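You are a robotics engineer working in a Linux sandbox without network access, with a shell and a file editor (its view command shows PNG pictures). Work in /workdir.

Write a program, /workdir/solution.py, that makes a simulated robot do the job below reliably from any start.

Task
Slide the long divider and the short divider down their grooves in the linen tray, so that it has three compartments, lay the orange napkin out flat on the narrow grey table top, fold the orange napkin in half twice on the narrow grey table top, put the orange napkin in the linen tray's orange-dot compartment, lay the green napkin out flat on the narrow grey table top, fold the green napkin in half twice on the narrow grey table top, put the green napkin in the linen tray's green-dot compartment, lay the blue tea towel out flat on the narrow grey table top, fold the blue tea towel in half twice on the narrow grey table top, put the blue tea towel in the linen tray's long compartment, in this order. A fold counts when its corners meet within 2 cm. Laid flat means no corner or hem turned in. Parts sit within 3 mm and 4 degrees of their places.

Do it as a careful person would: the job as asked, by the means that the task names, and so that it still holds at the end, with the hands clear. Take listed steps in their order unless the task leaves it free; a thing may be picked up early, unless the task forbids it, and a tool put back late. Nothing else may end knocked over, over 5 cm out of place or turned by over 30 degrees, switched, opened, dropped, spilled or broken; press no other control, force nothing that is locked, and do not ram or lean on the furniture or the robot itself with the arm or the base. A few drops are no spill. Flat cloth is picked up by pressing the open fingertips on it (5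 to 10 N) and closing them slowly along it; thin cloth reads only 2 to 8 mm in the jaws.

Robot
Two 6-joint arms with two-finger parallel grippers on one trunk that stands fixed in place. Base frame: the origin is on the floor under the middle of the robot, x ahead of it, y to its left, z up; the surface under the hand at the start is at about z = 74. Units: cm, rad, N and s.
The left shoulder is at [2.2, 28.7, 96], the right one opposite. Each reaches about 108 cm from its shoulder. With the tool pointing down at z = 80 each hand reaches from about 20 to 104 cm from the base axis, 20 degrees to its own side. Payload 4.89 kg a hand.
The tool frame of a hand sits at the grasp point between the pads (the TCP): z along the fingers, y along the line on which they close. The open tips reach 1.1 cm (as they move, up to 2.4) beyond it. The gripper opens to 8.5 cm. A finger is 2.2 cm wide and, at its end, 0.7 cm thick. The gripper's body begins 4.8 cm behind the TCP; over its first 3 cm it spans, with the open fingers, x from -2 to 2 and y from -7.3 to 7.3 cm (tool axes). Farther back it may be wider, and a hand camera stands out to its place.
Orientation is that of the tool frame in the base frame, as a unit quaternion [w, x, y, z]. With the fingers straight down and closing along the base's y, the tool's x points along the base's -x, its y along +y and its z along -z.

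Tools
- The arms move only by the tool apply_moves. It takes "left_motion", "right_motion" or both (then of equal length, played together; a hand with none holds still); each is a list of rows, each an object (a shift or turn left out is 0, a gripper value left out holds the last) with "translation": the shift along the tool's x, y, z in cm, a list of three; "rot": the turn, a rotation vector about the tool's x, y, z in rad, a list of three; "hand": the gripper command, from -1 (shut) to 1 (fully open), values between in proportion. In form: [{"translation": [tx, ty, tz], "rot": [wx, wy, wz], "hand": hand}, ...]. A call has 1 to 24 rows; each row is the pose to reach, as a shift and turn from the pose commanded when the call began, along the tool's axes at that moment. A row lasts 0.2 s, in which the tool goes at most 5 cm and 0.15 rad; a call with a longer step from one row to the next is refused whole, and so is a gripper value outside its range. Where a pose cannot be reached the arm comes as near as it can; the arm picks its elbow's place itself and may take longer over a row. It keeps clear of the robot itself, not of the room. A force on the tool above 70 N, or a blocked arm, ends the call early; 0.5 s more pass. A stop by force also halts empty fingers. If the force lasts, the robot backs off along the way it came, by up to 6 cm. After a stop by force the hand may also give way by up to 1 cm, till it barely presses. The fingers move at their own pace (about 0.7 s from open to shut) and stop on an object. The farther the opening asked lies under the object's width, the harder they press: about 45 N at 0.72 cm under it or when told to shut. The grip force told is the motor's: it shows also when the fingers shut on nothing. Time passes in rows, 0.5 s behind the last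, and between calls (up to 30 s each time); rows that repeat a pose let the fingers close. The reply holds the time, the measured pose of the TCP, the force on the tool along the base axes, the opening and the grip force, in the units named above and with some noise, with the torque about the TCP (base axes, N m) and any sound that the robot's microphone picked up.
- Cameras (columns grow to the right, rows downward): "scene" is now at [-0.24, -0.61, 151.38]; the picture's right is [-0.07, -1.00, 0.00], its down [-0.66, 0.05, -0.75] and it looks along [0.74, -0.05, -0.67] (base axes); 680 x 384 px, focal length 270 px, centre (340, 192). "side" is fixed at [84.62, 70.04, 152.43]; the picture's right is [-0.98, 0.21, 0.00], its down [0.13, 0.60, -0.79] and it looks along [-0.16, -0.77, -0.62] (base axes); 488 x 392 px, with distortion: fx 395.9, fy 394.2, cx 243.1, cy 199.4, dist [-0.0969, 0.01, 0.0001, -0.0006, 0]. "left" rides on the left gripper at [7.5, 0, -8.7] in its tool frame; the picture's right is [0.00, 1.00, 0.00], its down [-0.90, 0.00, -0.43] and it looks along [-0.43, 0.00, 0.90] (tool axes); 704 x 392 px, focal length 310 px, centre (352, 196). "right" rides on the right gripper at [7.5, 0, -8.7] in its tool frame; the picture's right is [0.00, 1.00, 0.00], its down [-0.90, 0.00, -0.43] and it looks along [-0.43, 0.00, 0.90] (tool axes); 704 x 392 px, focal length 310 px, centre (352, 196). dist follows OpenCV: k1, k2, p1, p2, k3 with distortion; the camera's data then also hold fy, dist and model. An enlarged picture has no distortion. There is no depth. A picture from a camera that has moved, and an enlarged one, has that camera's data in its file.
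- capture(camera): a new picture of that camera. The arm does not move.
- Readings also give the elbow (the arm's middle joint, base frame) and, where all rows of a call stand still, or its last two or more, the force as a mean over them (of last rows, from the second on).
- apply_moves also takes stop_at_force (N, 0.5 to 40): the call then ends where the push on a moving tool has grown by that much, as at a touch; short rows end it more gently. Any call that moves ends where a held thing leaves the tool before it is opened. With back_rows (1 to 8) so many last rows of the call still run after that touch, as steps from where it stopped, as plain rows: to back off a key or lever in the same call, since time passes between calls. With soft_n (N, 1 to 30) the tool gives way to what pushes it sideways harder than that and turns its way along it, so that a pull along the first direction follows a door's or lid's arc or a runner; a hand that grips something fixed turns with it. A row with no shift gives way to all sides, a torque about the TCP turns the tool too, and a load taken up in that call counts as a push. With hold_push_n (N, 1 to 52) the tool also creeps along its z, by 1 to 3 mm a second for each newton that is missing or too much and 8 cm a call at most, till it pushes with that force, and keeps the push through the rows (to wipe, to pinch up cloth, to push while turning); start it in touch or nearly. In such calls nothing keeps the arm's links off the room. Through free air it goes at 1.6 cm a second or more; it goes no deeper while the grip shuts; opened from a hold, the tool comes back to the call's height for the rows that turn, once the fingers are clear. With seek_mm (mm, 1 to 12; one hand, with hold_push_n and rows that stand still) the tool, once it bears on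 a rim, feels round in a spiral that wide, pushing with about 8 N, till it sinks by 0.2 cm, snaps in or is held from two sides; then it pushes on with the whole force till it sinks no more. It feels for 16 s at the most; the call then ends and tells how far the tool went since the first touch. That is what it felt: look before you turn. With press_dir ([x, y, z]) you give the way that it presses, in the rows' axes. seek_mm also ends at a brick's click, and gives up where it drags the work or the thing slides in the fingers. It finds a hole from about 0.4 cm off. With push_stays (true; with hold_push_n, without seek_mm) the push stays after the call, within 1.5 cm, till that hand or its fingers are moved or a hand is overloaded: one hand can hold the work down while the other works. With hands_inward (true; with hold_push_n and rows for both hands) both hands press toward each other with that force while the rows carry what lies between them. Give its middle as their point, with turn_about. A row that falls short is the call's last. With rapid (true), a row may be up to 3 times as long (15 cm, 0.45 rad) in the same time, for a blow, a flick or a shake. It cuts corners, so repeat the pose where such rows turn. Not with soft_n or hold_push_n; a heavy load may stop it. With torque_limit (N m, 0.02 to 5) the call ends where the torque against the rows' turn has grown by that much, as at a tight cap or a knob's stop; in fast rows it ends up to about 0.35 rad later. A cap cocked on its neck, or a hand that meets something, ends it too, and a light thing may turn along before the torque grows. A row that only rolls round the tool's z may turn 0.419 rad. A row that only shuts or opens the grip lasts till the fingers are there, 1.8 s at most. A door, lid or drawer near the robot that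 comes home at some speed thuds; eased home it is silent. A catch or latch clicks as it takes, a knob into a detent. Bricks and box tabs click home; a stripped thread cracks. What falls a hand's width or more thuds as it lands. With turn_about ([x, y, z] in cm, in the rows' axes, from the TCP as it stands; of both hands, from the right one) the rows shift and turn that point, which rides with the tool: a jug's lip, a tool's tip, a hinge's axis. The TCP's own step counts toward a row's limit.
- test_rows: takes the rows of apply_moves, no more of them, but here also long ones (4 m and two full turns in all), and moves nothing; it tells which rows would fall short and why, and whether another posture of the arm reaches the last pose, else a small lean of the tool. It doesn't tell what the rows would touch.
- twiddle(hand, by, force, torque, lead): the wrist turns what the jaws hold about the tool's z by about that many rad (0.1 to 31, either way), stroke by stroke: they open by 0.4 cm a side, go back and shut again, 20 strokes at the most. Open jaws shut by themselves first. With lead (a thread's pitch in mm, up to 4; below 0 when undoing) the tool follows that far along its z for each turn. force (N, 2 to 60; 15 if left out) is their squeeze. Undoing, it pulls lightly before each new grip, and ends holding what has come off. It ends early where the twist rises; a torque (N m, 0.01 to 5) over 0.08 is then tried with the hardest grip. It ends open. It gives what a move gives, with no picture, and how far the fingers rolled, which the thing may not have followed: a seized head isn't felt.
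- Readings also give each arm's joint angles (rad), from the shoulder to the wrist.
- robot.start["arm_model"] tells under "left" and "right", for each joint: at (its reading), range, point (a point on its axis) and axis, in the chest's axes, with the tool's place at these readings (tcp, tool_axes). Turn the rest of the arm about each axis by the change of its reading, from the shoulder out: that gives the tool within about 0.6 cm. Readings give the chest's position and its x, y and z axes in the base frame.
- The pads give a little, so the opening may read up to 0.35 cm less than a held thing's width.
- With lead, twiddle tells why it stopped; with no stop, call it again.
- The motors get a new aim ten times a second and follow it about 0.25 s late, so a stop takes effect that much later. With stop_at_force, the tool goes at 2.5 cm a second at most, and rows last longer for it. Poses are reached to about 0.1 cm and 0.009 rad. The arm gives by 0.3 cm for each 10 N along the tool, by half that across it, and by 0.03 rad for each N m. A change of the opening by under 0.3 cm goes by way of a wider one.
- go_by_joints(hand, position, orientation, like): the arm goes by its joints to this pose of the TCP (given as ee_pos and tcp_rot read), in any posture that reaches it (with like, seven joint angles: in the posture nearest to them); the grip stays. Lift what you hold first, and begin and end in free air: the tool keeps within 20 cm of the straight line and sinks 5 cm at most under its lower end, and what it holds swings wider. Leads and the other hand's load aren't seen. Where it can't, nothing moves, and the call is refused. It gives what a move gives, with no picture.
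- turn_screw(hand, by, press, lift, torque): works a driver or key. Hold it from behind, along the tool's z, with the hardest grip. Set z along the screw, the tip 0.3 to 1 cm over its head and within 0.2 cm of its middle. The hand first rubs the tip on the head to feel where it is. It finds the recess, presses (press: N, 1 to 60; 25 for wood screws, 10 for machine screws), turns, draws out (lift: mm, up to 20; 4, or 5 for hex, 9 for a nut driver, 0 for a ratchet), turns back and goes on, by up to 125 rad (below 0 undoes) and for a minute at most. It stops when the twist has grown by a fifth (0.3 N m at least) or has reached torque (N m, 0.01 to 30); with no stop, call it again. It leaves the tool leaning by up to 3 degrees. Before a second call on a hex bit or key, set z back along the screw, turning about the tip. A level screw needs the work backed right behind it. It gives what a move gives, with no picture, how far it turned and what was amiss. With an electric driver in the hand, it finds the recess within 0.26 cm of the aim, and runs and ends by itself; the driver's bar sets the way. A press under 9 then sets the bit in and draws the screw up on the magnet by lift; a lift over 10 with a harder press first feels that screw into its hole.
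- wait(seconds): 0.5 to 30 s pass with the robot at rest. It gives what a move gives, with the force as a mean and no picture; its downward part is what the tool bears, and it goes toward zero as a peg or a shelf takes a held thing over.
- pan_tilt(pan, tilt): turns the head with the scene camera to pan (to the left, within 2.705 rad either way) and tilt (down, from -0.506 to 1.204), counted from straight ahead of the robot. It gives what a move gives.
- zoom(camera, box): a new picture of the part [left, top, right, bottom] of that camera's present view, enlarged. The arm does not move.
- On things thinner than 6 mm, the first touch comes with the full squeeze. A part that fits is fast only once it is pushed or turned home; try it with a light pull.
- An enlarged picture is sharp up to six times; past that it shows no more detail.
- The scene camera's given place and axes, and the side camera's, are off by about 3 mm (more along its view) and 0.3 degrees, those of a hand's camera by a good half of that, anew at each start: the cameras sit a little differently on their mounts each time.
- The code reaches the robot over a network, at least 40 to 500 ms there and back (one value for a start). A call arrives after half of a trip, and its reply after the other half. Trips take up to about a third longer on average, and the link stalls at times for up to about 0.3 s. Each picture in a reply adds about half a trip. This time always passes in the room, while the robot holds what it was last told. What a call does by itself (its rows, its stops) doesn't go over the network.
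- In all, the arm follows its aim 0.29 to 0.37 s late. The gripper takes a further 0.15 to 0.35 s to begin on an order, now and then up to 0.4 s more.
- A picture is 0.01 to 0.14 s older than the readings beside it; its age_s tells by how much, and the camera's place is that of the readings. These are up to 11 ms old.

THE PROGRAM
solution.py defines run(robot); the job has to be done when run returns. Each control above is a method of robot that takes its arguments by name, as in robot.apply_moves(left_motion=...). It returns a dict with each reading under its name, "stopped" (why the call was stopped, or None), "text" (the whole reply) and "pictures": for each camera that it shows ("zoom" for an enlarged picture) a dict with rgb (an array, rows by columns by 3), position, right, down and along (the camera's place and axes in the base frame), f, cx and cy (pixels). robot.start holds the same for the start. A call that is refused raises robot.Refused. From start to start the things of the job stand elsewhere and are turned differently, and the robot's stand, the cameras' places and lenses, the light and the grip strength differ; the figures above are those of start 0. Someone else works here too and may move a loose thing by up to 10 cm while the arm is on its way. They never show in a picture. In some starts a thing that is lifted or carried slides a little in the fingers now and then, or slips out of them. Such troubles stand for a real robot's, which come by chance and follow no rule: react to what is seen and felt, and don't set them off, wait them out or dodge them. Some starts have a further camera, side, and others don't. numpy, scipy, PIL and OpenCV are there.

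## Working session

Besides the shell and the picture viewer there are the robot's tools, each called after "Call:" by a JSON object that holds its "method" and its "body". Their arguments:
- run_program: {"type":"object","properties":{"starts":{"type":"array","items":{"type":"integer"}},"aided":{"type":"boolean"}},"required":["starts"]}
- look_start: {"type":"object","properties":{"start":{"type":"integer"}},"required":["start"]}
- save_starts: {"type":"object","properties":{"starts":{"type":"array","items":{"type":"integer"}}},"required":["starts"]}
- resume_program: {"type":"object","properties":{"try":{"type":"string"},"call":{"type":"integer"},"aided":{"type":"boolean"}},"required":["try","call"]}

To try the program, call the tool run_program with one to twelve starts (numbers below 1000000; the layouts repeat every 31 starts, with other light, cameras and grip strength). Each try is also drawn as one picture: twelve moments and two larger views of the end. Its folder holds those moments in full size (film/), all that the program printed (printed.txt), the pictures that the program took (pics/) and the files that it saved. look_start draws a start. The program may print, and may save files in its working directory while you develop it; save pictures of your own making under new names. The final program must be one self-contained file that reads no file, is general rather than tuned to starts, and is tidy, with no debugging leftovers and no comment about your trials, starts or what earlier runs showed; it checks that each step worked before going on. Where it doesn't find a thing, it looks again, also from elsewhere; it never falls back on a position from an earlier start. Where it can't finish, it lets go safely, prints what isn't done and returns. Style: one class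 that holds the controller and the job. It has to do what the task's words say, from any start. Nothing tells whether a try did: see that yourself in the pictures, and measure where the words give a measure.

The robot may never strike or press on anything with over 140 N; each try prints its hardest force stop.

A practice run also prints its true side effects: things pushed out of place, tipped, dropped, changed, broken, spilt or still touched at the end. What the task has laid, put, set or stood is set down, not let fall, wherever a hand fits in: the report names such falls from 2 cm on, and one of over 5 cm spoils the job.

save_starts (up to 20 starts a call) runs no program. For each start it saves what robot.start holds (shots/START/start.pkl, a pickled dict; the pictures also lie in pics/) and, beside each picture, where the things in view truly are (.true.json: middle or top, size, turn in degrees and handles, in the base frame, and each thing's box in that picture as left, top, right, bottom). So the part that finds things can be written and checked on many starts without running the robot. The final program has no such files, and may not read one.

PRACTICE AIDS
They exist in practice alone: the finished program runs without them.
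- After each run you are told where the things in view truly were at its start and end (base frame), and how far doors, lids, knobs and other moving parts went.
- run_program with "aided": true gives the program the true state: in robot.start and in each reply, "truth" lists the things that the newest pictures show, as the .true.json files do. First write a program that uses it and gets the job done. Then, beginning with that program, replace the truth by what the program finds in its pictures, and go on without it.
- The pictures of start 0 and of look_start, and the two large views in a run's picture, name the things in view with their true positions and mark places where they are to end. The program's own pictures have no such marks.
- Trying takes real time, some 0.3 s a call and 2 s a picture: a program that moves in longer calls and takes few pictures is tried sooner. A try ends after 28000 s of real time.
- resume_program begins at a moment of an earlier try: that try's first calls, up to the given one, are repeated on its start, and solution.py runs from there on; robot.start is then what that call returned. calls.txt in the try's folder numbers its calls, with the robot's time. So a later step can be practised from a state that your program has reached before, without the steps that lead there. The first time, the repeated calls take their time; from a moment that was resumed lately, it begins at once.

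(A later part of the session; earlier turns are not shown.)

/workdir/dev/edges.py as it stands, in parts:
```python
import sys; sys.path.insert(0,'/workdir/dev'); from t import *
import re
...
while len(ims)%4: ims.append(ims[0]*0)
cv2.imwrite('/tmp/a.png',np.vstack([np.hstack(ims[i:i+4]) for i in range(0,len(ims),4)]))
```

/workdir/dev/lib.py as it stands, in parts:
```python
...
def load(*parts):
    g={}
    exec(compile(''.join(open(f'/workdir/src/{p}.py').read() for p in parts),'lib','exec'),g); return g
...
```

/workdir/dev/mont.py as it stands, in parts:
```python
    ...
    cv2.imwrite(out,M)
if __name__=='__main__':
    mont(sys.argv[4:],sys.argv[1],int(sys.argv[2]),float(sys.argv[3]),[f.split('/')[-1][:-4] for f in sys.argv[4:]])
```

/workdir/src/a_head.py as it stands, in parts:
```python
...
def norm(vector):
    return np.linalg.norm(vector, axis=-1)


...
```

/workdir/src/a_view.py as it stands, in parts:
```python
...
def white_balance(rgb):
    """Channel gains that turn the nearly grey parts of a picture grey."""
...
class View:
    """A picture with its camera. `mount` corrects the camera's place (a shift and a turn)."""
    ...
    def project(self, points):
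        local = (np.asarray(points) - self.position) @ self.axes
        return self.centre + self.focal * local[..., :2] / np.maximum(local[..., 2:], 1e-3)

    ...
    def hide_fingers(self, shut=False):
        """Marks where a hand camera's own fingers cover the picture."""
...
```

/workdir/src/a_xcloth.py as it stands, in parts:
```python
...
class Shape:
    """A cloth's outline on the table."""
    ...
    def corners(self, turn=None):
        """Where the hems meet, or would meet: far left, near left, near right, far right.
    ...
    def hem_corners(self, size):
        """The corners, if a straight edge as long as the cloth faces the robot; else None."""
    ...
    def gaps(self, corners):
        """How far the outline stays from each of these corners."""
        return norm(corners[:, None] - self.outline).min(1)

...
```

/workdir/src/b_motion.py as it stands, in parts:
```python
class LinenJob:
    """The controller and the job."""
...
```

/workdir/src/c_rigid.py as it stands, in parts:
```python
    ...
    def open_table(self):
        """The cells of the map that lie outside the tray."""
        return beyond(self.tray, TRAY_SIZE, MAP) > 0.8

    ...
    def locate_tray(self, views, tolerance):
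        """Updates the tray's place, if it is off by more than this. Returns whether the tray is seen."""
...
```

Call:
{"method": "run_program", "body": {"starts": [70,71,72,73,74,75,76,77,78,79,80,81]}}

```text
start 70: the program ran to its end; ended at 1216 s after 572 calls; force stops 0; side effects: none; picture: runs/034_start70/film.png
truly, at the start (base frame, cm): linen tray middle [81.3, -58.1, 76.5], turned -91.0 degrees; long divider middle [67.2, -8.1, 76.9], turned 15.0 degrees; short divider middle [70.8, -7.2, 76.9], turned 15.0 degrees; orange napkin middle [87.3, -16.0, 76.0]; narrow grey table top top [83.3, -27.0, 74.0], turned -90.0 degrees; linen tray's orange-dot compartment top [90.4, -48.8, 74.6], turned -91.0 degrees; green napkin middle [74.5, 22.8, 75.8]; linen tray's green-dot compartment top [72.5, -48.6, 74.6], turned -91.0 degrees; blue tea towel middle [88.2, 5.3, 76.0]; linen tray's long compartment top [81.2, -67.2, 74.6], turned -91.0 degrees; divider stand middle [69.1, -7.6, 74.8], turned 15.0 degrees
truly, at the end (base frame, cm): linen tray middle [81.3, -58.1, 76.5], turned -91.0 degrees; long divider middle [81.3, -57.3, 77.0], turned -91.0 degrees; short divider middle [81.4, -48.5, 77.0], turned 179.0 degrees; orange napkin middle [90.4, -48.4, 74.9]; narrow grey table top top [83.3, -27.0, 74.0], turned -90.0 degrees; linen tray's orange-dot compartment top [90.4, -48.8, 74.6], turned -91.0 degrees; green napkin middle [72.6, -48.2, 74.9]; linen tray's green-dot compartment top [72.5, -48.6, 74.6], turned -91.0 degrees; blue tea towel middle [78.3, -66.7, 75.1]; linen tray's long compartment top [81.2, -67.1, 74.6], turned -91.0 degrees

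start 71: the program ran to its end; ended at 1430 s after 662 calls; force stops 0; side effects: none; picture: runs/034_start71/film.png
truly, at the start (base frame, cm): linen tray middle [82.6, -56.0, 76.5], turned -90.0 degrees; long divider middle [61.2, -33.3, 76.4], turned -3.0 degrees; short divider middle [68.4, -16.0, 76.9], turned 0.0 degrees; orange napkin middle [83.7, -21.7, 76.1]; narrow grey table top top [83.3, -27.0, 74.0], turned -90.0 degrees; linen tray's orange-dot compartment top [91.5, -46.5, 74.6], turned -90.0 degrees; green napkin middle [74.5, 22.8, 75.8]; linen tray's green-dot compartment top [73.6, -46.5, 74.6], turned -90.0 degrees; blue tea towel middle [88.2, 5.3, 76.0]; linen tray's long compartment top [82.6, -65.0, 74.6], turned -90.0 degrees; divider stand middle [66.7, -16.0, 74.8], turned 0.0 degrees
truly, at the end (base frame, cm): linen tray middle [82.6, -56.0, 76.5], turned -90.0 degrees; long divider middle [82.6, -55.4, 77.0], turned -90.0 degrees; short divider middle [82.6, -46.7, 77.0], turned 180.0 degrees; orange napkin middle [91.5, -47.0, 75.0]; narrow grey table top top [83.3, -27.0, 74.0], turned -90.0 degrees; linen tray's orange-dot compartment top [91.6, -46.6, 74.6], turned -90.0 degrees; green napkin middle [73.3, -46.5, 74.9]; linen tray's green-dot compartment top [73.7, -46.6, 74.6], turned -90.0 degrees; blue tea towel middle [79.5, -64.8, 75.1]; linen tray's long compartment top [82.6, -65.1, 74.6], turned -90.0 degrees; divider stand middle [66.4, -16.8, 74.8], turned -5.0 degrees

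start 72: the program ran to its end; ended at 5151 s after 2516 calls; force stops 0; side effects: divider stand tipped; picture: runs/034_start72/film.png
truly, at the start (base frame, cm): linen tray middle [83.2, -55.7, 76.5], turned 92.0 degrees; long divider middle [65.7, -9.3, 76.9], turned -3.0 degrees; short divider middle [69.4, -9.5, 76.9], turned -3.0 degrees; orange napkin middle [87.9, -16.7, 75.9]; narrow grey table top top [83.3, -27.0, 74.0], turned -90.0 degrees; linen tray's orange-dot compartment top [74.6, -65.5, 74.6], turned 92.0 degrees; green napkin middle [74.5, 22.8, 75.8]; linen tray's green-dot compartment top [92.5, -64.8, 74.6], turned 92.0 degrees; blue tea towel middle [88.2, 5.3, 76.0]; linen tray's long compartment top [82.8, -46.7, 74.6], turned 92.0 degrees; divider stand middle [67.7, -9.4, 74.8], turned -3.0 degrees
truly, at the end (base frame, cm): linen tray middle [83.2, -55.6, 76.5], turned 92.0 degrees; long divider middle [83.3, -56.2, 77.0], turned 92.0 degrees; short divider middle [83.5, -65.1, 77.0], turned -178.0 degrees; orange napkin middle [75.2, -65.6, 74.9]; narrow grey table top top [83.3, -27.0, 74.0], turned -90.0 degrees; linen tray's orange-dot compartment top [74.6, -65.4, 74.6], turned 92.0 degrees; green napkin middle [92.7, -64.5, 75.0]; linen tray's green-dot compartment top [92.5, -64.7, 74.6], turned 92.0 degrees; blue tea towel middle [76.1, 13.2, 74.4]; linen tray's long compartment top [82.8, -46.5, 74.6], turned 92.0 degrees
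fingers did not close on the thing's sides
Setback: the fingers did not close on the thing's sides
Setback: the stand is not back in its place
Setback: the fingers did not close on the thing's sides
Setback: the fingers did not close on the thing's sides
Setback: the fingers did not close on the thing's sides
Setback: the fingers did not close on the thing's sides
Setback: the fingers did not close on the thing's sides
Setback: the stand is not back in its place
Setback: the fingers did not close on the thing's sides
Setback: the fingers did not close on the thing's sides
Setback: the fingers did not close on the thing's sides
Setback: the fingers did not close on the thing's sides
Setback: the fingers did not close on the thing's sides
Setback: the stand is not back in its place
Setback: the fingers did not close on the thing's sides
Setback: the fingers did not close on the thing's sides
Setback: the fingers did not close on the thing's sides
Setback: the fingers did not close on the thing's sides
Setback: the fingers did not close on the thing's sides
Setback: the stand is not back in its place
Setback: the fingers did not close on the thing's sides
Setback: the fingers did not close on the thing's sides
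Setback: the fingers did not close on the thing's sides
Setback: the fingers did not close on the thing's sides
Setback: the fingers did not close on the thing's sides
Setback: the stand is not back in its place
Setback: the fingers did not close on the thing's sides
Setback: the fingers did not close on the thing's sides
Setback: the fingers did not close on the thing's sides
Setback: the fingers did not close on the thing's sides
Setback: the fingers did not close on the thing's sides
Setback: the stand is not back in its place
Setback: the fingers did not close on the thing's sides
Setback: the fingers did not close on the thing's sides
Setback: the fingers did not close on the thing's sides
Setback: the fingers did not close on the thing's sides
Setback: the fingers did not close on the thing's sides
Setback: the stand is not back in its place
Setback: the fingers did not close on the thing's sides
Setback: the fingers did not close on the thing's sides
Setback: the fingers did not close on the thing's sides
Setback: the fingers did not close on the thing's sides
Setback: the fingers did not close on the thing's sides
Setback: the stand is not back in its place
Not done: lay out, fold and stow the blue tea towel
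Not done: put the divider stand back

start 73: the program ran to its end; ended at 2231 s after 957 calls; force stops 0; side effects: none; picture: runs/034_start73/film.png
truly, at the start (base frame, cm): linen tray middle [83.8, -66.3, 76.5], turned -6.0 degrees; long divider middle [65.1, -16.9, 76.9], turned -2.0 degrees; short divider middle [68.8, -17.1, 76.9], turned -2.0 degrees; orange napkin middle [90.2, -26.9, 76.0]; narrow grey table top top [83.3, -32.0, 74.0], turned -90.0 degrees; linen tray's orange-dot compartment top [75.3, -56.4, 74.6], turned -6.0 degrees; green napkin middle [74.5, 17.8, 75.8]; linen tray's green-dot compartment top [73.4, -74.2, 74.6], turned -6.0 degrees; blue tea towel middle [88.2, 0.3, 76.0]; linen tray's long compartment top [92.8, -67.3, 74.6], turned -6.0 degrees; divider stand middle [67.1, -17.0, 74.8], turned -2.0 degrees
truly, at the end (base frame, cm): linen tray middle [83.8, -66.3, 76.5], turned -6.0 degrees; long divider middle [83.1, -66.2, 77.0], turned -6.0 degrees; short divider middle [74.4, -65.3, 77.0], turned -96.0 degrees; orange napkin middle [75.7, -56.7, 75.0]; narrow grey table top top [83.3, -32.0, 74.0], turned -90.0 degrees; linen tray's orange-dot compartment top [75.3, -56.4, 74.6], turned -6.0 degrees; green napkin middle [73.6, -74.3, 75.0]; linen tray's green-dot compartment top [73.4, -74.2, 74.6], turned -6.0 degrees; blue tea towel middle [93.0, -64.1, 75.3]; linen tray's long compartment top [92.8, -67.3, 74.6], turned -6.0 degrees; divider stand middle [66.9, -17.3, 74.8], turned -1.0 degrees
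Setback: the orange napkin has left the fingers
Setback: the green napkin is not in both hands
Setback: the blue tea towel does not lie folded in its compartment
Setback: the blue tea towel has left the fingers

start 74: the program ran to its end; ended at 4303 s after 2118 calls; force stops 0; side effects: none; picture: runs/034_start74/film.png
truly, at the start (base frame, cm): linen tray middle [84.5, -72.0, 76.5], turned -80.0 degrees; long divider middle [67.1, -21.0, 76.9], turned -5.0 degrees; short divider middle [70.8, -21.4, 76.9], turned -5.0 degrees; orange napkin middle [89.3, -28.2, 75.9]; narrow grey table top top [83.3, -37.0, 74.0], turned -90.0 degrees; linen tray's orange-dot compartment top [91.7, -61.1, 74.6], turned -80.0 degrees; green napkin middle [74.5, 12.8, 75.8]; linen tray's green-dot compartment top [74.1, -64.2, 74.6], turned -80.0 degrees; blue tea towel middle [88.2, -4.7, 76.0]; linen tray's long compartment top [86.1, -80.9, 74.6], turned -80.0 degrees; divider stand middle [69.1, -21.2, 74.8], turned -5.0 degrees
truly, at the end (base frame, cm): linen tray middle [84.5, -72.0, 76.5], turned -80.0 degrees; long divider middle [84.4, -71.3, 77.0], turned -80.0 degrees; short divider middle [82.9, -62.7, 77.0], turned -170.0 degrees; orange napkin middle [91.6, -61.1, 75.0]; narrow grey table top top [83.3, -37.0, 74.0], turned -90.0 degrees; linen tray's orange-dot compartment top [91.7, -61.1, 74.6], turned -80.0 degrees; green napkin middle [80.1, -20.7, 75.5]; linen tray's green-dot compartment top [74.1, -64.2, 74.6], turned -80.0 degrees; blue tea towel middle [96.2, 18.1, 76.4]; linen tray's long compartment top [86.1, -80.9, 74.6], turned -80.0 degrees; divider stand middle [68.8, -20.7, 74.9], turned -3.0 degrees
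Setback: the orange napkin is not in both hands
Setback: the orange napkin is not in both hands
Setback: the orange napkin is not in both hands
Setback: the orange napkin is not in both hands
Setback: the green napkin is not in both hands
Setback: the green napkin does not come flat
Setback: the green napkin is not in both hands
Setback: the green napkin does not come flat
Setback: the green napkin does not come flat
Setback: the green napkin is not in both hands
Setback: the green napkin is not in both hands
Setback: the green napkin does not come flat
Setback: the green napkin does not come flat
Setback: the green napkin does not come flat
Setback: the green napkin does not come flat
Setback: the green napkin does not come flat
Not done: lay out, fold and stow the green napkin
Not done: lay out, fold and stow the blue tea towel

start 75: the program ran to its end; ended at 1853 s after 774 calls; force stops 0; side effects: none; picture: runs/034_start75/film.png
truly, at the start (base frame, cm): linen tray middle [82.3, -59.2, 76.5], turned -91.0 degrees; long divider middle [68.9, -8.9, 76.9], turned -12.0 degrees; short divider middle [72.5, -9.6, 76.9], turned -12.0 degrees; orange napkin middle [90.7, -20.1, 75.9]; narrow grey table top top [83.3, -27.0, 74.0], turned -90.0 degrees; linen tray's orange-dot compartment top [91.4, -49.9, 74.6], turned -91.0 degrees; green napkin middle [74.5, 22.8, 75.8]; linen tray's green-dot compartment top [73.5, -49.6, 74.6], turned -91.0 degrees; blue tea towel middle [88.2, 5.3, 76.0]; linen tray's long compartment top [82.1, -68.3, 74.6], turned -91.0 degrees; divider stand middle [70.8, -9.3, 74.8], turned -12.0 degrees; door middle [5.0, -97.2, 99.9], turned to 0.0 degrees (shut 0.0, open 100.0)
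truly, at the end (base frame, cm): linen tray middle [82.3, -59.2, 76.5], turned -91.0 degrees; long divider middle [82.4, -58.6, 77.0], turned -91.0 degrees; short divider middle [82.5, -49.8, 77.0], turned 179.0 degrees; orange napkin middle [91.3, -50.2, 74.9]; narrow grey table top top [83.3, -27.0, 74.0], turned -90.0 degrees; linen tray's orange-dot compartment top [91.4, -49.9, 74.6], turned -91.0 degrees; green napkin middle [73.4, -49.5, 74.9]; linen tray's green-dot compartment top [73.5, -49.6, 74.6], turned -91.0 degrees; blue tea towel middle [79.3, -68.7, 75.3]; linen tray's long compartment top [82.1, -68.3, 74.6], turned -91.0 degrees; divider stand middle [70.6, -10.0, 74.8], turned -9.0 degrees
truly, parts that move: door turns from 0 (shut) to 100 (open) degrees: 0 at the start, 0 to 0 on the way, 0 at the end

start 76: the program ran to its end; ended at 2076 s after 878 calls; force stops 0; side effects: none; picture: runs/034_start76/film.png
truly, at the start (base frame, cm): linen tray middle [83.1, -60.2, 76.5], turned -174.0 degrees; long divider middle [66.5, -19.1, 76.9], turned -7.0 degrees; short divider middle [70.2, -19.6, 76.9], turned -7.0 degrees; orange napkin middle [82.4, -20.7, 75.9]; narrow grey table top top [83.3, -27.0, 74.0], turned -90.0 degrees; linen tray's orange-dot compartment top [93.4, -68.1, 74.6], turned -174.0 degrees; green napkin middle [74.5, 22.8, 75.8]; linen tray's green-dot compartment top [91.7, -50.3, 74.6], turned -174.0 degrees; blue tea towel middle [88.2, 5.3, 76.0]; linen tray's long compartment top [74.1, -61.1, 74.6], turned -174.0 degrees; door middle [5.0, -97.2, 99.9], turned to 0.0 degrees (shut 0.0, open 100.0)
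truly, at the end (base frame, cm): linen tray middle [83.2, -60.2, 76.5], turned -174.0 degrees; long divider middle [83.9, -60.2, 77.0], turned -174.0 degrees; short divider middle [92.5, -59.3, 77.0], turned -84.0 degrees; orange napkin middle [93.5, -68.6, 74.9]; narrow grey table top top [83.3, -27.0, 74.0], turned -90.0 degrees; linen tray's orange-dot compartment top [93.4, -68.1, 74.6], turned -174.0 degrees; green napkin middle [91.4, -50.0, 74.9]; linen tray's green-dot compartment top [91.7, -50.3, 74.6], turned -174.0 degrees; blue tea towel middle [74.0, -58.2, 75.0]; linen tray's long compartment top [74.1, -61.1, 74.6], turned -174.0 degrees; divider stand middle [68.5, -19.4, 74.8], turned -6.0 degrees
truly, parts that move: door turns from 0 (shut) to 100 (open) degrees: 0 at the start, 0 to 0 on the way, 0 at the end
Setback: the green napkin does not lie neatly

start 77: the program ran to its end; ended at 1297 s after 666 calls; force stops 0; side effects: none; picture: runs/034_start77/film.png
truly, at the start (base frame, cm): linen tray middle [82.8, -67.0, 76.5], turned 82.0 degrees; long divider middle [67.2, -24.5, 76.9], turned -2.0 degrees; short divider middle [70.9, -24.6, 76.9], turned -2.0 degrees; orange napkin middle [88.0, -28.8, 76.0]; narrow grey table top top [83.3, -37.0, 74.0], turned -90.0 degrees; linen tray's orange-dot compartment top [72.6, -75.1, 74.6], turned 82.0 degrees; green napkin middle [74.5, 12.8, 75.8]; linen tray's green-dot compartment top [90.4, -77.5, 74.6], turned 82.0 degrees; blue tea towel middle [88.2, -4.7, 76.0]; linen tray's long compartment top [84.0, -58.0, 74.6], turned 82.0 degrees; door middle [5.0, -107.2, 99.9], turned to 0.0 degrees (shut 0.0, open 100.0)
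truly, at the end (base frame, cm): linen tray middle [82.8, -67.0, 76.5], turned 82.0 degrees; long divider middle [82.8, -67.7, 77.0], turned 82.0 degrees; short divider middle [81.6, -76.3, 77.0], turned 172.0 degrees; orange napkin middle [72.5, -75.1, 75.1]; narrow grey table top top [83.3, -37.0, 74.0], turned -90.0 degrees; linen tray's orange-dot compartment top [72.6, -75.1, 74.6], turned 82.0 degrees; green napkin middle [90.1, -77.7, 74.9]; linen tray's green-dot compartment top [90.4, -77.5, 74.6], turned 82.0 degrees; blue tea towel middle [81.4, -57.2, 75.2]; linen tray's long compartment top [84.0, -58.0, 74.6], turned 82.0 degrees; divider stand middle [69.0, -25.1, 74.8], turned -3.0 degrees
truly, parts that move: door turns from 0 (shut) to 100 (open) degrees: 0 at the start, 0 to 0 on the way, 0 at the end
Setback: the green napkin is not in both hands
Setback: the blue tea towel is not in both hands

start 78: the program ran to its end; ended at 1182 s after 595 calls; force stops 0; side effects: none; picture: runs/034_start78/film.png
truly, at the start (base frame, cm): linen tray middle [82.5, -59.1, 76.5], turned -94.0 degrees; long divider middle [66.5, -14.3, 76.9], turned -2.0 degrees; short divider middle [70.2, -14.4, 76.9], turned -2.0 degrees; orange napkin middle [83.2, -17.8, 75.9]; narrow grey table top top [83.3, -27.0, 74.0], turned -90.0 degrees; linen tray's orange-dot compartment top [92.0, -50.2, 74.6], turned -94.0 degrees; green napkin middle [74.5, 22.8, 75.8]; linen tray's green-dot compartment top [74.1, -49.1, 74.6], turned -94.0 degrees; blue tea towel middle [88.2, 5.3, 76.0]; linen tray's long compartment top [81.9, -68.1, 74.6], turned -94.0 degrees; divider stand middle [68.5, -14.3, 74.8], turned -2.0 degrees; door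 middle [5.0, -97.2, 99.9], turned to 0.0 degrees (shut 0.0, open 100.0)
truly, at the end (base frame, cm): linen tray middle [82.5, -59.1, 76.5], turned -94.0 degrees; long divider middle [82.6, -58.4, 77.0], turned -94.0 degrees; short divider middle [83.1, -49.7, 77.0], turned 176.0 degrees; orange napkin middle [92.0, -50.4, 74.9]; narrow grey table top top [83.3, -27.0, 74.0], turned -90.0 degrees; linen tray's orange-dot compartment top [92.0, -50.2, 74.6], turned -94.0 degrees; green napkin middle [74.2, -49.0, 75.0]; linen tray's green-dot compartment top [74.1, -49.1, 74.6], turned -94.0 degrees; blue tea towel middle [79.0, -68.1, 75.0]; linen tray's long compartment top [81.9, -68.1, 74.6], turned -94.0 degrees; divider stand middle [68.3, -15.0, 74.8], turned -3.0 degrees
truly, parts that move: door turns from 0 (shut) to 100 (open) degrees: 0 at the start, 0 to 0 on the way, 0 at the end

start 79: the program ran to its end; ended at 1435 s after 615 calls; force stops 0; side effects: none; picture: runs/034_start79/film.png
truly, at the start (base frame, cm): linen tray middle [81.8, -58.0, 76.5], turned -87.0 degrees; long divider middle [64.6, -15.4, 76.9], turned 6.0 degrees; short divider middle [68.3, -15.1, 76.9], turned 6.0 degrees; orange napkin middle [86.5, -22.8, 76.0]; narrow grey table top top [83.3, -27.0, 74.0], turned -90.0 degrees; linen tray's orange-dot compartment top [90.2, -48.1, 74.6], turned -87.0 degrees; green napkin middle [74.5, 22.8, 75.8]; linen tray's green-dot compartment top [72.4, -49.0, 74.6], turned -87.0 degrees; blue tea towel middle [88.2, 5.3, 76.0]; linen tray's long compartment top [82.2, -67.0, 74.6], turned -87.0 degrees; divider stand middle [66.6, -15.2, 74.8], turned 6.0 degrees
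truly, at the end (base frame, cm): linen tray middle [81.8, -58.0, 76.5], turned -87.0 degrees; long divider middle [81.8, -57.3, 77.0], turned -87.0 degrees; short divider middle [81.3, -48.5, 77.0], turned -177.0 degrees; orange napkin middle [90.2, -48.3, 75.0]; narrow grey table top top [83.3, -27.0, 74.0], turned -90.0 degrees; linen tray's orange-dot compartment top [90.2, -48.1, 74.6], turned -87.0 degrees; green napkin middle [71.9, -48.7, 74.9]; linen tray's green-dot compartment top [72.4, -49.0, 74.6], turned -87.0 degrees; blue tea towel middle [79.1, -67.5, 75.2]; linen tray's long compartment top [82.2, -67.0, 74.6], turned -87.0 degrees; divider stand middle [66.7, -15.7, 74.8], turned 4.0 degrees
Setback: stopped in row 3 (right hand): the held thing left the tool; the commanded pose is now the measured one

start 80: the program ran to its end; ended at 1732 s after 774 calls; force stops 0; side effects: none; picture: runs/034_start80/film.png
truly, at the start (base frame, cm): linen tray middle [84.6, -55.6, 76.5], turned -92.0 degrees; long divider middle [62.9, -22.3, 76.9], turned 2.0 degrees; short divider middle [66.6, -22.2, 76.9], turned 2.0 degrees; orange napkin middle [84.9, -18.3, 75.7]; narrow grey table top top [83.3, -27.0, 74.0], turned -90.0 degrees; linen tray's orange-dot compartment top [93.9, -46.5, 74.6], turned -92.0 degrees; green napkin middle [74.5, 22.8, 75.8]; linen tray's green-dot compartment top [76.1, -45.9, 74.6], turned -92.0 degrees; blue tea towel middle [88.2, 5.3, 76.0]; linen tray's long compartment top [84.3, -64.7, 74.6], turned -92.0 degrees; divider stand middle [64.9, -22.3, 74.8], turned 2.0 degrees
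truly, at the end (base frame, cm): linen tray middle [84.6, -55.6, 76.5], turned -92.0 degrees; long divider middle [84.6, -54.9, 77.0], turned -92.0 degrees; short divider middle [85.0, -46.2, 77.0], turned 178.0 degrees; orange napkin middle [93.8, -46.4, 75.2]; narrow grey table top top [83.3, -27.0, 74.0], turned -90.0 degrees; linen tray's orange-dot compartment top [93.9, -46.6, 74.6], turned -92.0 degrees; green napkin middle [76.0, -45.6, 74.9]; linen tray's green-dot compartment top [76.1, -45.9, 74.6], turned -92.0 degrees; blue tea towel middle [81.5, -64.6, 75.0]; linen tray's long compartment top [84.3, -64.7, 74.6], turned -92.0 degrees; divider stand middle [65.2, -22.7, 74.8], turned 2.0 degrees
Setback: the orange napkin is not in the fingers
Setback: the green napkin is not in both hands

start 81: the program ran to its end; ended at 1759 s after 860 calls; force stops 0; side effects: none; picture: runs/034_start81/film.png
truly, at the start (base frame, cm): linen tray middle [85.8, -57.3, 76.5], turned -89.0 degrees; long divider middle [67.2, -8.3, 76.9], turned -14.0 degrees; short divider middle [70.8, -9.2, 76.9], turned -14.0 degrees; orange napkin middle [87.1, -20.8, 75.9]; narrow grey table top top [83.3, -27.0, 74.0], turned -90.0 degrees; linen tray's orange-dot compartment top [94.6, -47.7, 74.6], turned -89.0 degrees; green napkin middle [74.5, 22.8, 75.8]; linen tray's green-dot compartment top [76.7, -48.0, 74.6], turned -89.0 degrees; blue tea towel middle [88.2, 5.3, 76.0]; linen tray's long compartment top [85.9, -66.3, 74.6], turned -89.0 degrees; divider stand middle [69.1, -8.7, 74.8], turned -14.0 degrees
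truly, at the end (base frame, cm): linen tray middle [85.8, -57.3, 76.5], turned -89.0 degrees; long divider middle [85.8, -56.6, 77.0], turned -89.0 degrees; short divider middle [85.6, -47.7, 77.0], turned -179.0 degrees; orange napkin middle [94.7, -47.4, 75.0]; narrow grey table top top [83.3, -27.0, 74.0], turned -90.0 degrees; linen tray's orange-dot compartment top [94.6, -47.7, 74.6], turned -89.0 degrees; green napkin middle [76.7, -47.7, 74.9]; linen tray's green-dot compartment top [76.7, -48.0, 74.6], turned -89.0 degrees; blue tea towel middle [83.6, -66.4, 75.3]; linen tray's long compartment top [85.9, -66.3, 74.6], turned -89.0 degrees; divider stand middle [68.9, -9.3, 74.8], turned -12.0 degrees
Setback: stopped in row 1 (right hand): the held thing left the tool; the commanded pose is now the measured one
Setback: the fingers did not close on the thing's sides
Setback: the green napkin is not in both hands
```

```bash
cd /workdir; ls runs/034_start72 runs/034_start72/film; ls runs/034_start72/pics | wc -l; ls runs/034_start72/pics | sed -n '1,30p' | tr '\n' ' '; cat runs/034_start72/pics/002_left.json; head -20 runs/034_start72/printed.txt; wc runs/034_start72/printed.txt
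```

```text
runs/034_start72:
calls.txt
film
film.png
pics
printed.txt
solution.py

runs/034_start72/film:
00_0s.png
01_266s.png
02_763s.png
03_1241s.png
04_1900s.png
05_2382s.png
06_2920s.png
07_3211s.png
08_3397s.png
09_3789s.png
10_4302s.png
11_5151s.png
1376
000_left.json 000_left.png 000_right.json 000_right.png 000_scene.json 000_scene.png 000_side.json 000_side.png 002_left.json 002_left.png 003_right.json 003_right.png 007_right.json 007_right.png 010_right.json 010_right.png 012_right.json 012_right.png 015_left.json 015_left.png 016_right.json 016_right.png 020_right.json 020_right.png 029_right.json 029_right.png 073_right.json 073_right.png 075_left.json 075_left.png {"position": [62.08, 4.8, 123.99], "right": [0.0001, 1.0, -0.0005], "down": [0.9025, 0.0001, 0.4307], "along": [0.4307, -0.0005, -0.9025], "f": 310.1, "cx": 352.0, "cy": 196.0, "age_s": 0.045}Setback: the orange napkin is not in both hands
Setback: the orange napkin is not in both hands
Setback: the orange napkin is not in both hands
Setback: the orange napkin is not in both hands
Setback: the blue tea towel does not lie folded in its compartment
Setback: the fingers did not close on the thing's sides
Setback: the fingers did not close on the thing's sides
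Setback: the fingers did not close on the thing's sides
Setback: the fingers did not close on the thing's sides
Setback: the fingers did not close on the thing's sides
Setback: the stand is not back in its place
Setback: the fingers did not close on the thing's sides
Setback: the fingers did not close on the thing's sides
Setback: the fingers did not close on the thing's sides
Setback: the fingers did not close on the thing's sides
Setback: the fingers did not close on the thing's sides
Setback: the stand is not back in its place
Setback: the fingers did not close on the thing's sides
Setback: the fingers did not close on the thing's sides
Setback: the fingers did not close on the thing's sides
  93  911 4980 runs/034_start72/printed.txt
```

View /workdir/runs/034_start72/film.png

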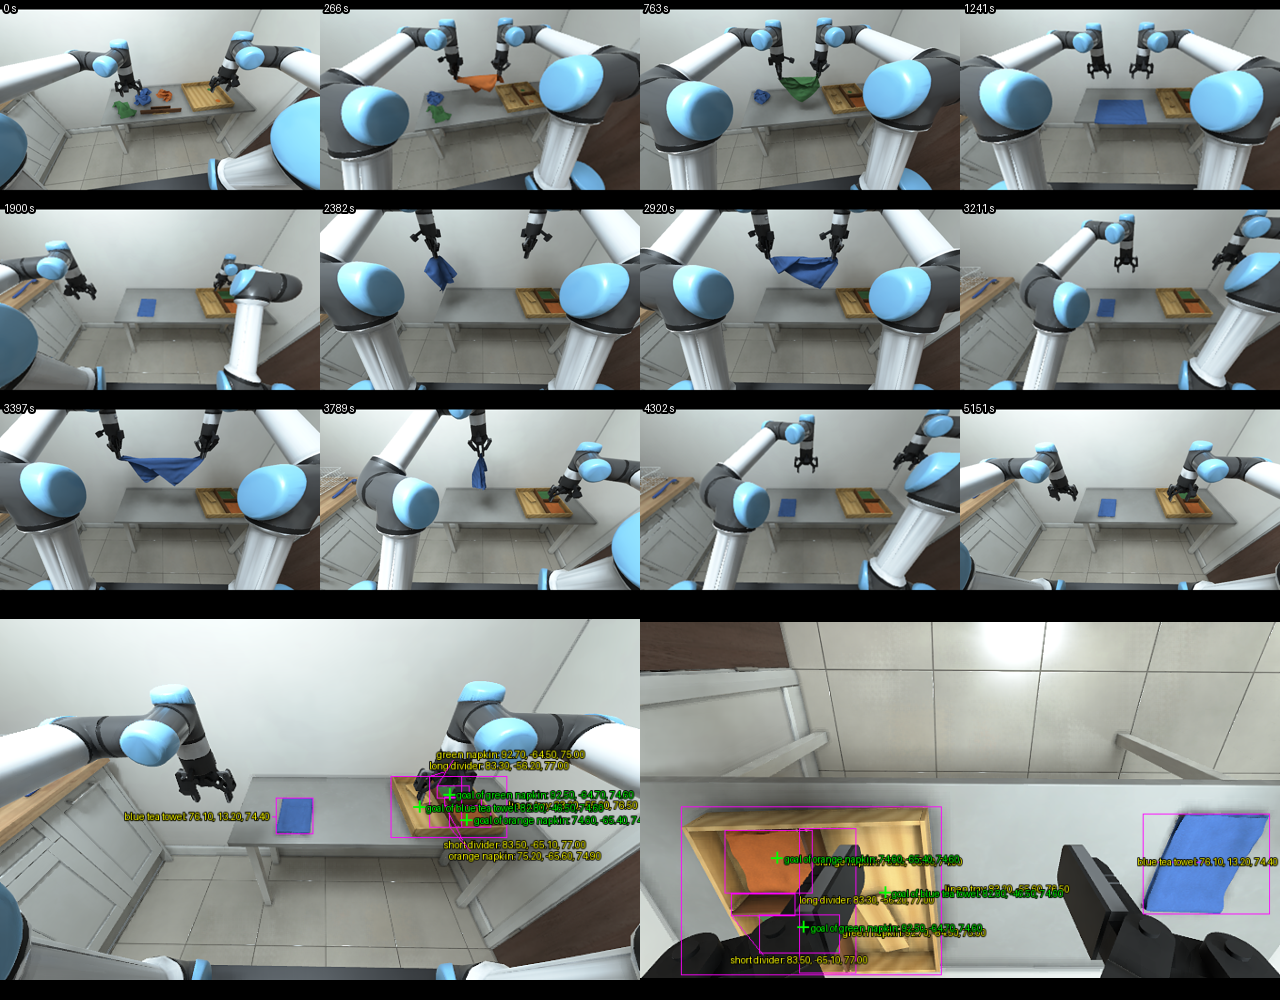

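View /workdir/runs/034_start74/film.png

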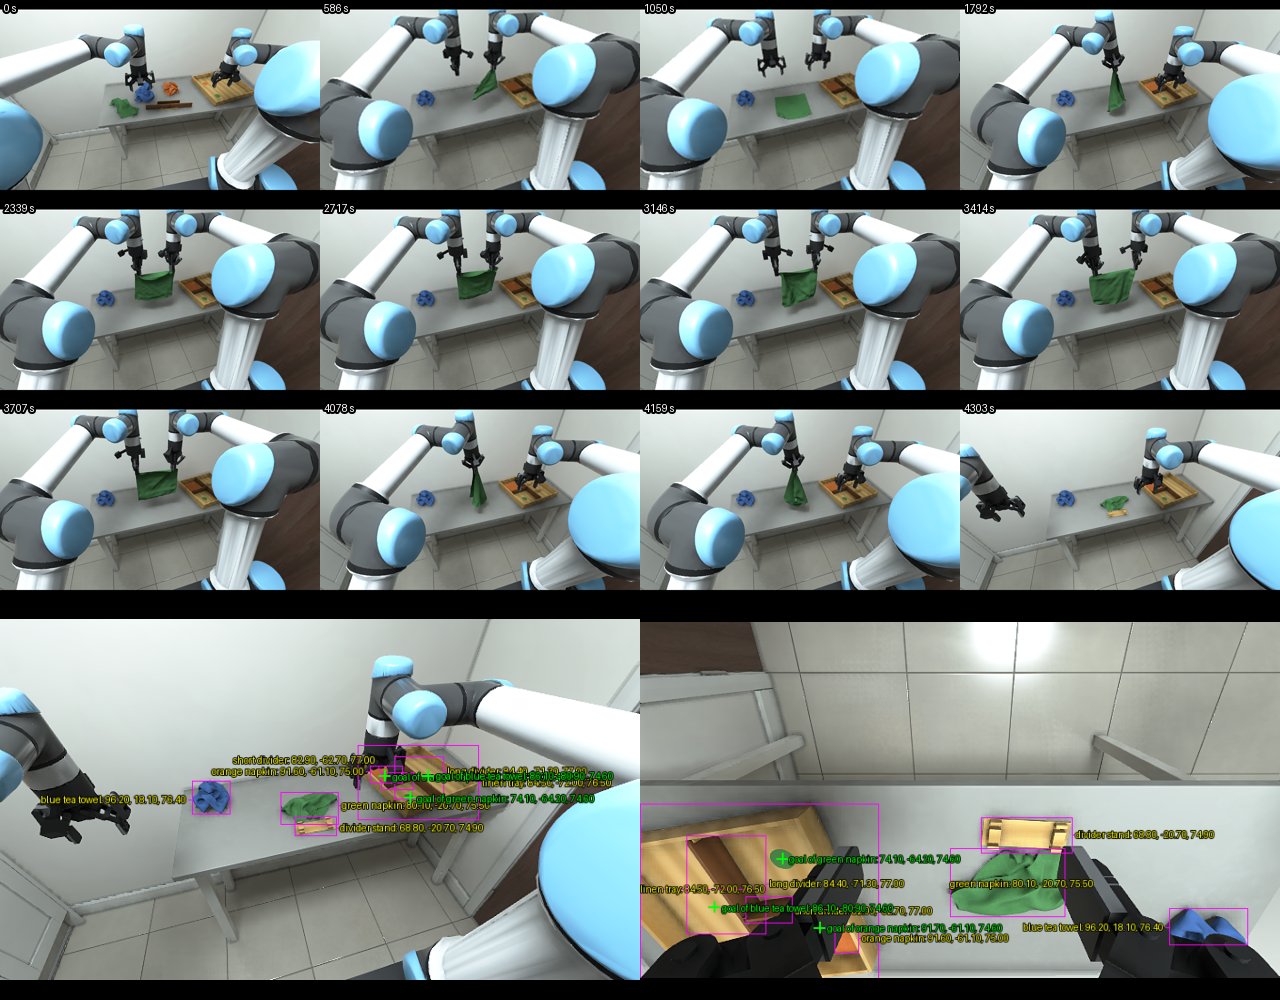

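```bash
cd /workdir && cat > dev/plain.py <<'E'
import sys; sys.path.insert(0,'/workdir/dev'); from t import *
import json,re
class Run:
    def __init__(s,name,tray=None):
        s.d=f'/workdir/runs/{name}'
        s.pics=sorted((int(os.path.basename(f).split('_')[0]),os.path.basename(f).split('_')[1][:-4]) for f in glob.glob(s.d+'/pics/*.png'))
        s.time={int(l.split()[0]):float(l.split()[1]) for l in open(s.d+'/calls.txt')}; s.time[0]=0
        s.white={c:m.white_balance(s.pic(0,c)['rgb']) for c in ('left','right','scene')}
        s.b=m.LinenJob.__new__(m.LinenJob); s.b.tray=None; s.b.table_left=38
        s.b.locate_tray([s.view(3,'right')],0.6)
    def path(s,n,c): return f'{s.d}/pics/{n:03d}_{c}.png'
    def meta(s,n,c): return json.load(open(s.path(n,c)[:-3]+'json'))
    def pic(s,n,c):
        P=s.meta(n,c); P['rgb']=cv2.imread(s.path(n,c))[:,:,::-1].copy(); return P
    def view(s,n,c):
        P=s.pic(n,c); v=m.View(P,s.white[c],np.zeros(6)); v.P=P
        if c!='scene': v.hide_fingers()
        return v
    def pairs(s):
        "calls n with a view_cloth pair (n left, n+1 right)"
        S=set(s.pics); out=[]
        for n,c in s.pics:
            if c=='left' and (n+1,'right') in S and n:
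                a,b=s.meta(n,'left')['position'],s.meta(n+1,'right')['position']
                if a[2]>116 and abs(a[1]-b[1]-26)<2: out.append(n)
        return out
    def shape(s,n,col): return m.Shape([s.view(n,'left'),s.view(n+1,'right')],col,s.b.open_table())
def top(view,y0,half=30,res=0.2):
    X,Y=np.meshgrid(np.arange(104,54,-res),np.arange(y0+half,y0-half,-res),indexing='ij')
    P=view.project(np.stack([X,Y,np.full_like(X,74.3)],-1)).astype(np.float32)
    return np.ascontiguousarray(np.clip(cv2.remap(view.rgb,P[...,0],P[...,1],cv2.INTER_CUBIC)[:,:,::-1]*255,0,255).astype(np.uint8))
def grid(ims,cols,out='/tmp/a.png'):
    ims=list(ims)+[np.zeros_like(ims[0])]*(-len(ims)%cols)
    cv2.imwrite(out,np.vstack([np.hstack(ims[i:i+cols]) for i in range(0,len(ims),cols)]))
if __name__=='__main__':
    R=Run(sys.argv[1]); col=sys.argv[2]; t0,t1=float(sys.argv[3]),float(sys.argv[4])
    cloth=[c for c in m.CLOTHS if c.colour==col][0]; ims=[]
    for n in R.pairs():
        if not t0<=R.time[n]<=t1: continue
        try: s=R.shape(n,col)
        except m.Trouble as e: print(n,e); continue
        c=s.corners()
        print(n,round(R.time[n]),round(s.area/np.prod(cloth.size),2),m.norm(c-np.roll(c,1,0)).round(1),s.gaps(c).round(1),'front',s.outline[:,0].min().round(1),'hem' if s.hem_corners(cloth.size) is not None else '')
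        im=top(s.views[0],s.centre[1],24 if col!='blue' else 28,0.25); cv2.putText(im,str(n),(2,14),0,0.5,(0,0,255),1); ims.append(im)
    grid(ims,9 if col!='blue' else 8)
E
python3 dev/plain.py 034_start74 green 640 1900
```

```text
340 659 0.43 [36.2  4.7 36.2  4.5] [1.3 0.5 2.  0.6] front 63.3 
357 698 0.31 [10.1 20.2 14.8 26. ] [2.7 0.9 1.1 1.3] front 66.0 
370 723 0.44 [20.8 10.8 34.5 21.6] [2.6 1.2 0.3 1.7] front 61.6 
384 759 0.29 [21.  14.9 26.  10.7] [2.5 1.  1.8 1.4] front 67.0 
397 787 0.33 [33.3  3.1 33.7  8.6] [0.4 1.4 0.3 1.9] front 66.5 
407 810 0.33 [33.1  5.2 34.4  7. ] [1.8 1.2 0.3 1.7] front 66.8 
421 840 0.34 [22.   7.7 33.1 20.3] [2.5 0.3 0.4 1.8] front 63.0 
434 864 0.29 [31.1  7.5 30.6  3. ] [1.1 1.3 0.8 0.5] front 64.5 
448 896 0.35 [20.1 16.8 29.9  9.6] [1.1 0.4 1.  1.8] front 65.0 
461 926 0.41 [27.3  5.2 35.  16.8] [1.7 1.5 0.3 1.8] front 66.5 
474 953 0.45 [ 7.8 24.5 24.5 30.1] [0.3 0.7 0.7 2.9] front 63.6 
487 980 0.94 [27.1 27.7 25.4 27.3] [0.6 0.8 1.9 0.6] front 64.5 
500 1010 0.94 [27.8 25.3 26.5 27.3] [2.1 1.3 0.6 0.8] front 65.5 hem
507 1024 0.84 [26.8 24.6 24.7 26.8] [2.1 1.2 0.6 0.8] front 64.0 
520 1050 0.92 [26.8 25.1 26.8 27.9] [0.5 2.4 2.3 0.5] front 62.8 hem
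527 1068 0.89 [26.6 26.2 25.4 26.7] [0.4 1.6 2.2 0.4] front 59.0 
533 1080 0.91 [27.  26.2 25.4 27.2] [0.4 1.9 2.5 0.3] front 66.5 
547 1106 0.68 [25.2 20.6 27.2 20.8] [1.3 0.5 0.5 0.7] front 64.8 hem
552 1119 0.68 [25.8 20.3 27.  20.5] [1.3 0.5 0.7 0.6] front 58.0 hem
568 1150 0.93 [27.3 24.7 26.6 27. ] [0.6 2.1 1.  0.6] front 64.0 
582 1182 0.39 [26.6 14.6 25.   8.3] [0.8 1.7 1.4 1.5] front 67.3 
595 1209 0.47 [30.1 16.4 23.9 12. ] [0.8 2.  2.9 1.3] front 65.0 
608 1236 0.66 [28.8 26.4 26.  12.2] [1.2 0.7 1.4 1.8] front 62.8 hem
613 1248 0.65 [30.5 26.5 26.1 11.8] [1.4 0.8 0.9 2.2] front 63.0 hem
619 1260 0.66 [30.  26.8 26.2 12.3] [1.3 0.8 0.8 2.3] front 58.0 hem
631 1283 0.91 [26.4 27.1 24.1 27.1] [0.5 0.8 2.2 0.9] front 65.0 
649 1320 0.37 [31.9  9.  31.8  4.3] [0.9 2.3 1.5 0.8] front 70.3 
662 1342 0.77 [25.7 21.2 25.  27. ] [1.9 1.7 0.7 1. ] front 65.5 
675 1369 0.82 [26.1 22.  27.3 24.6] [1.5 1.9 0.5 0.5] front 64.8 hem
680 1379 0.78 [26.3 22.7 27.  24.5] [1.6 2.4 0.5 0.3] front 63.8 hem
685 1387 0.79 [26.6 23.1 26.5 24.5] [2.  2.5 0.5 0.4] front 58.3 hem
696 1409 0.93 [26.9 26.7 26.  27.2] [0.8 1.5 0.7 0.5] front 64.3 hem
701 1421 0.86 [26.1 25.5 26.  26.6] [0.9 1.2 0.8 0.7] front 62.8 hem
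707 1433 0.89 [26.9 25.  26.5 26.2] [0.6 1.2 0.7 0.3] front 58.0 hem
712 1443 0.87 [26.8 24.9 26.5 25.5] [0.5 1.2 0.6 0.3] front 57.8 hem
727 1472 0.91 [25.8 25.2 27.4 26.9] [0.9 0.9 0.4 0.9] front 65.0 hem
734 1488 0.88 [25.9 26.1 26.8 26.1] [1.  0.8 0.6 1. ] front 69.3 hem
739 1498 0.89 [26.3 25.5 26.2 26.5] [0.9 0.6 0.5 0.9] front 58.3 hem
755 1529 0.95 [27.1 26.3 26.6 27.5] [0.6 1.4 0.7 0.6] front 63.8 hem
760 1538 0.85 [25.9 25.5 26.4 26.2] [0.6 1.2 0.8 0.6] front 62.5 hem
765 1548 0.9 [26.9 25.  26.3 26.3] [0.5 1.1 0.6 0.5] front 58.0 hem
770 1555 0.87 [27.  24.7 26.7 25.4] [0.5 1.2 0.5 0.4] front 58.0 hem
782 1580 0.91 [25.9 25.6 27.2 26.6] [1.1 0.7 0.4 0.8] front 66.8 hem
787 1591 0.73 [24.4 19.2 26.6 27.2] [1.5 1.5 0.5 0.8] front 71.8 hem
792 1599 0.88 [26.  25.3 26.5 27. ] [1.3 0.7 0.5 0.9] front 58.3 hem
807 1630 0.93 [26.8 26.3 26.4 27.3] [0.6 1.7 0.6 0.5] front 63.8 hem
812 1639 0.85 [26.3 25.5 26.5 25.8] [0.5 1.4 1.  0.6] front 62.0 hem
826 1669 0.48 [32.1 19.  24.3  7. ] [1.2 1.  1.9 1.9] front 69.0 
845 1706 0.86 [25.6 25.9 27.2 23.7] [0.6 0.4 1.  1.3] front 64.3 hem
850 1715 0.83 [26.1 25.5 27.2 23.2] [1.  0.5 0.6 1.3] front 58.5 hem
861 1735 0.94 [27.  27.2 25.3 27. ] [0.3 0.7 0.9 0.8] front 63.3 
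874 1759 0.93 [25.8 26.2 27.6 26.1] [0.6 0.4 0.7 2.2] front 65.8 hem
879 1775 0.83 [24.3 25.4 25.9 26.2] [1.  0.4 0.8 1. ] front 68.0 hem
884 1781 0.87 [25.  26.2 26.2 26.3] [0.7 0.5 0.6 1.1] front 58.3 hem
899 1810 0.93 [26.9 27.2 25.5 26.8] [0.5 0.7 0.9 0.8] front 63.5 
912 1839 0.83 [26.5 23.  27.8 24.5] [0.6 0.5 0.9 1.5] front 67.3 hem
917 1848 0.81 [27.  22.5 27.3 23.8] [0.6 0.4 0.6 1.1] front 58.5 hem
932 1880 0.94 [27.1 27.5 25.3 27.2] [0.4 0.7 1.2 0.7] front 63.5 Traceback (most recent call last):
  File "/workdir/dev/plain.py", line 39, in <module>
    if not t0<=R.time[n]<=t1: continue
               ~~~~~~^^^
KeyError: 2124
```

View /tmp/a.png

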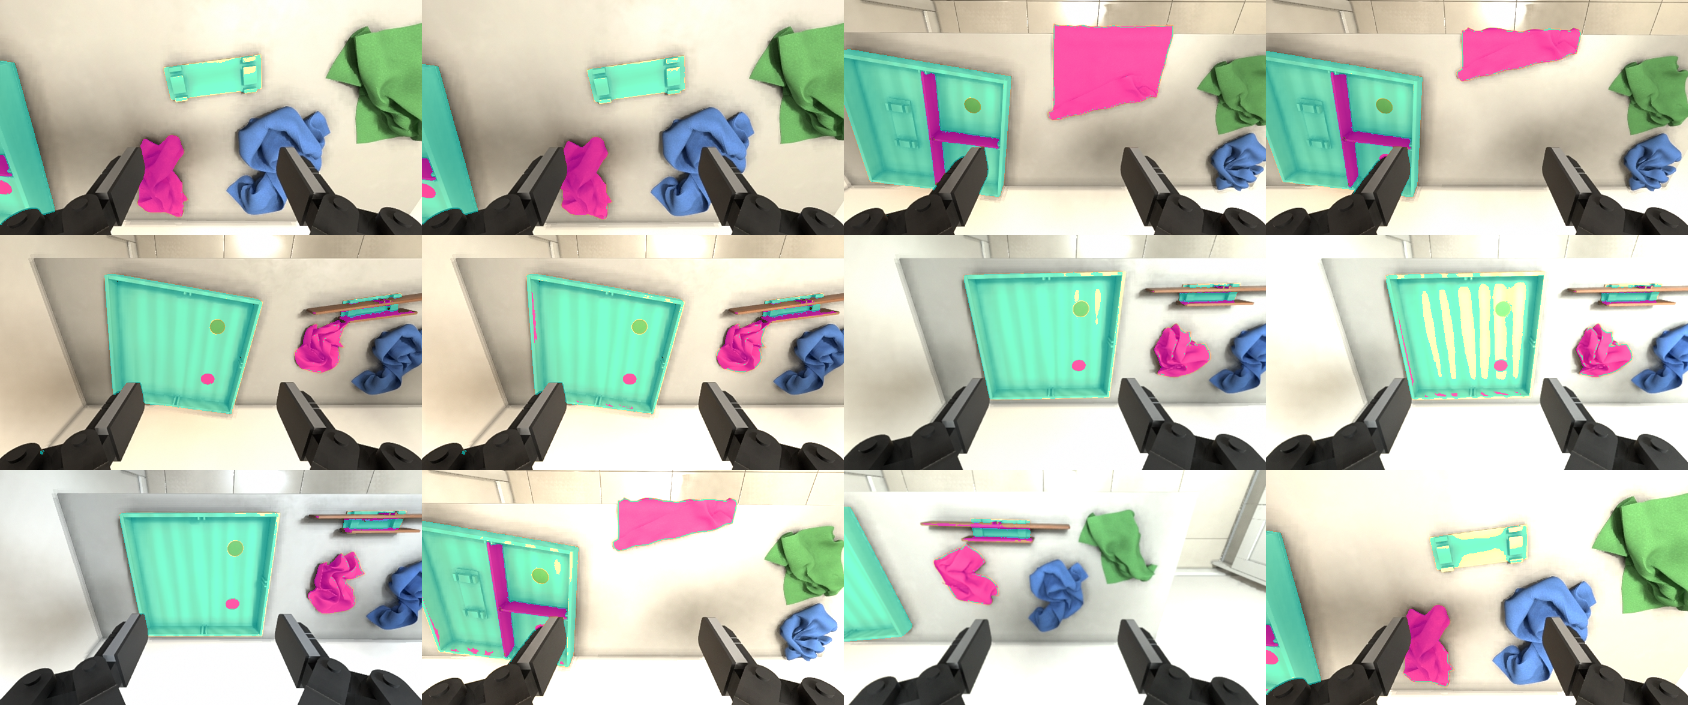

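```bash
cd /workdir && sed -i 's/s.time\[0\]=0/s.time[0]=0; s.time={n:s.time.get(n,max(s.time.values())) for n in range(6000)}/' dev/plain.py && python3 dev/plain.py 034_start74 green 970 1900 >/dev/null; grep -v 'apply_moves\|capture' runs/034_start74/calls.txt | head
```

```text
106 184.6 s pan_tilt
281 532.0 s pan_tilt
511 1029.6 s wait
512 1030.6 s wait
668 1353.0 s wait
669 1354.0 s wait
695 1407.6 s wait
696 1408.7 s wait
746 1508.5 s wait
747 1509.5 s wait
```

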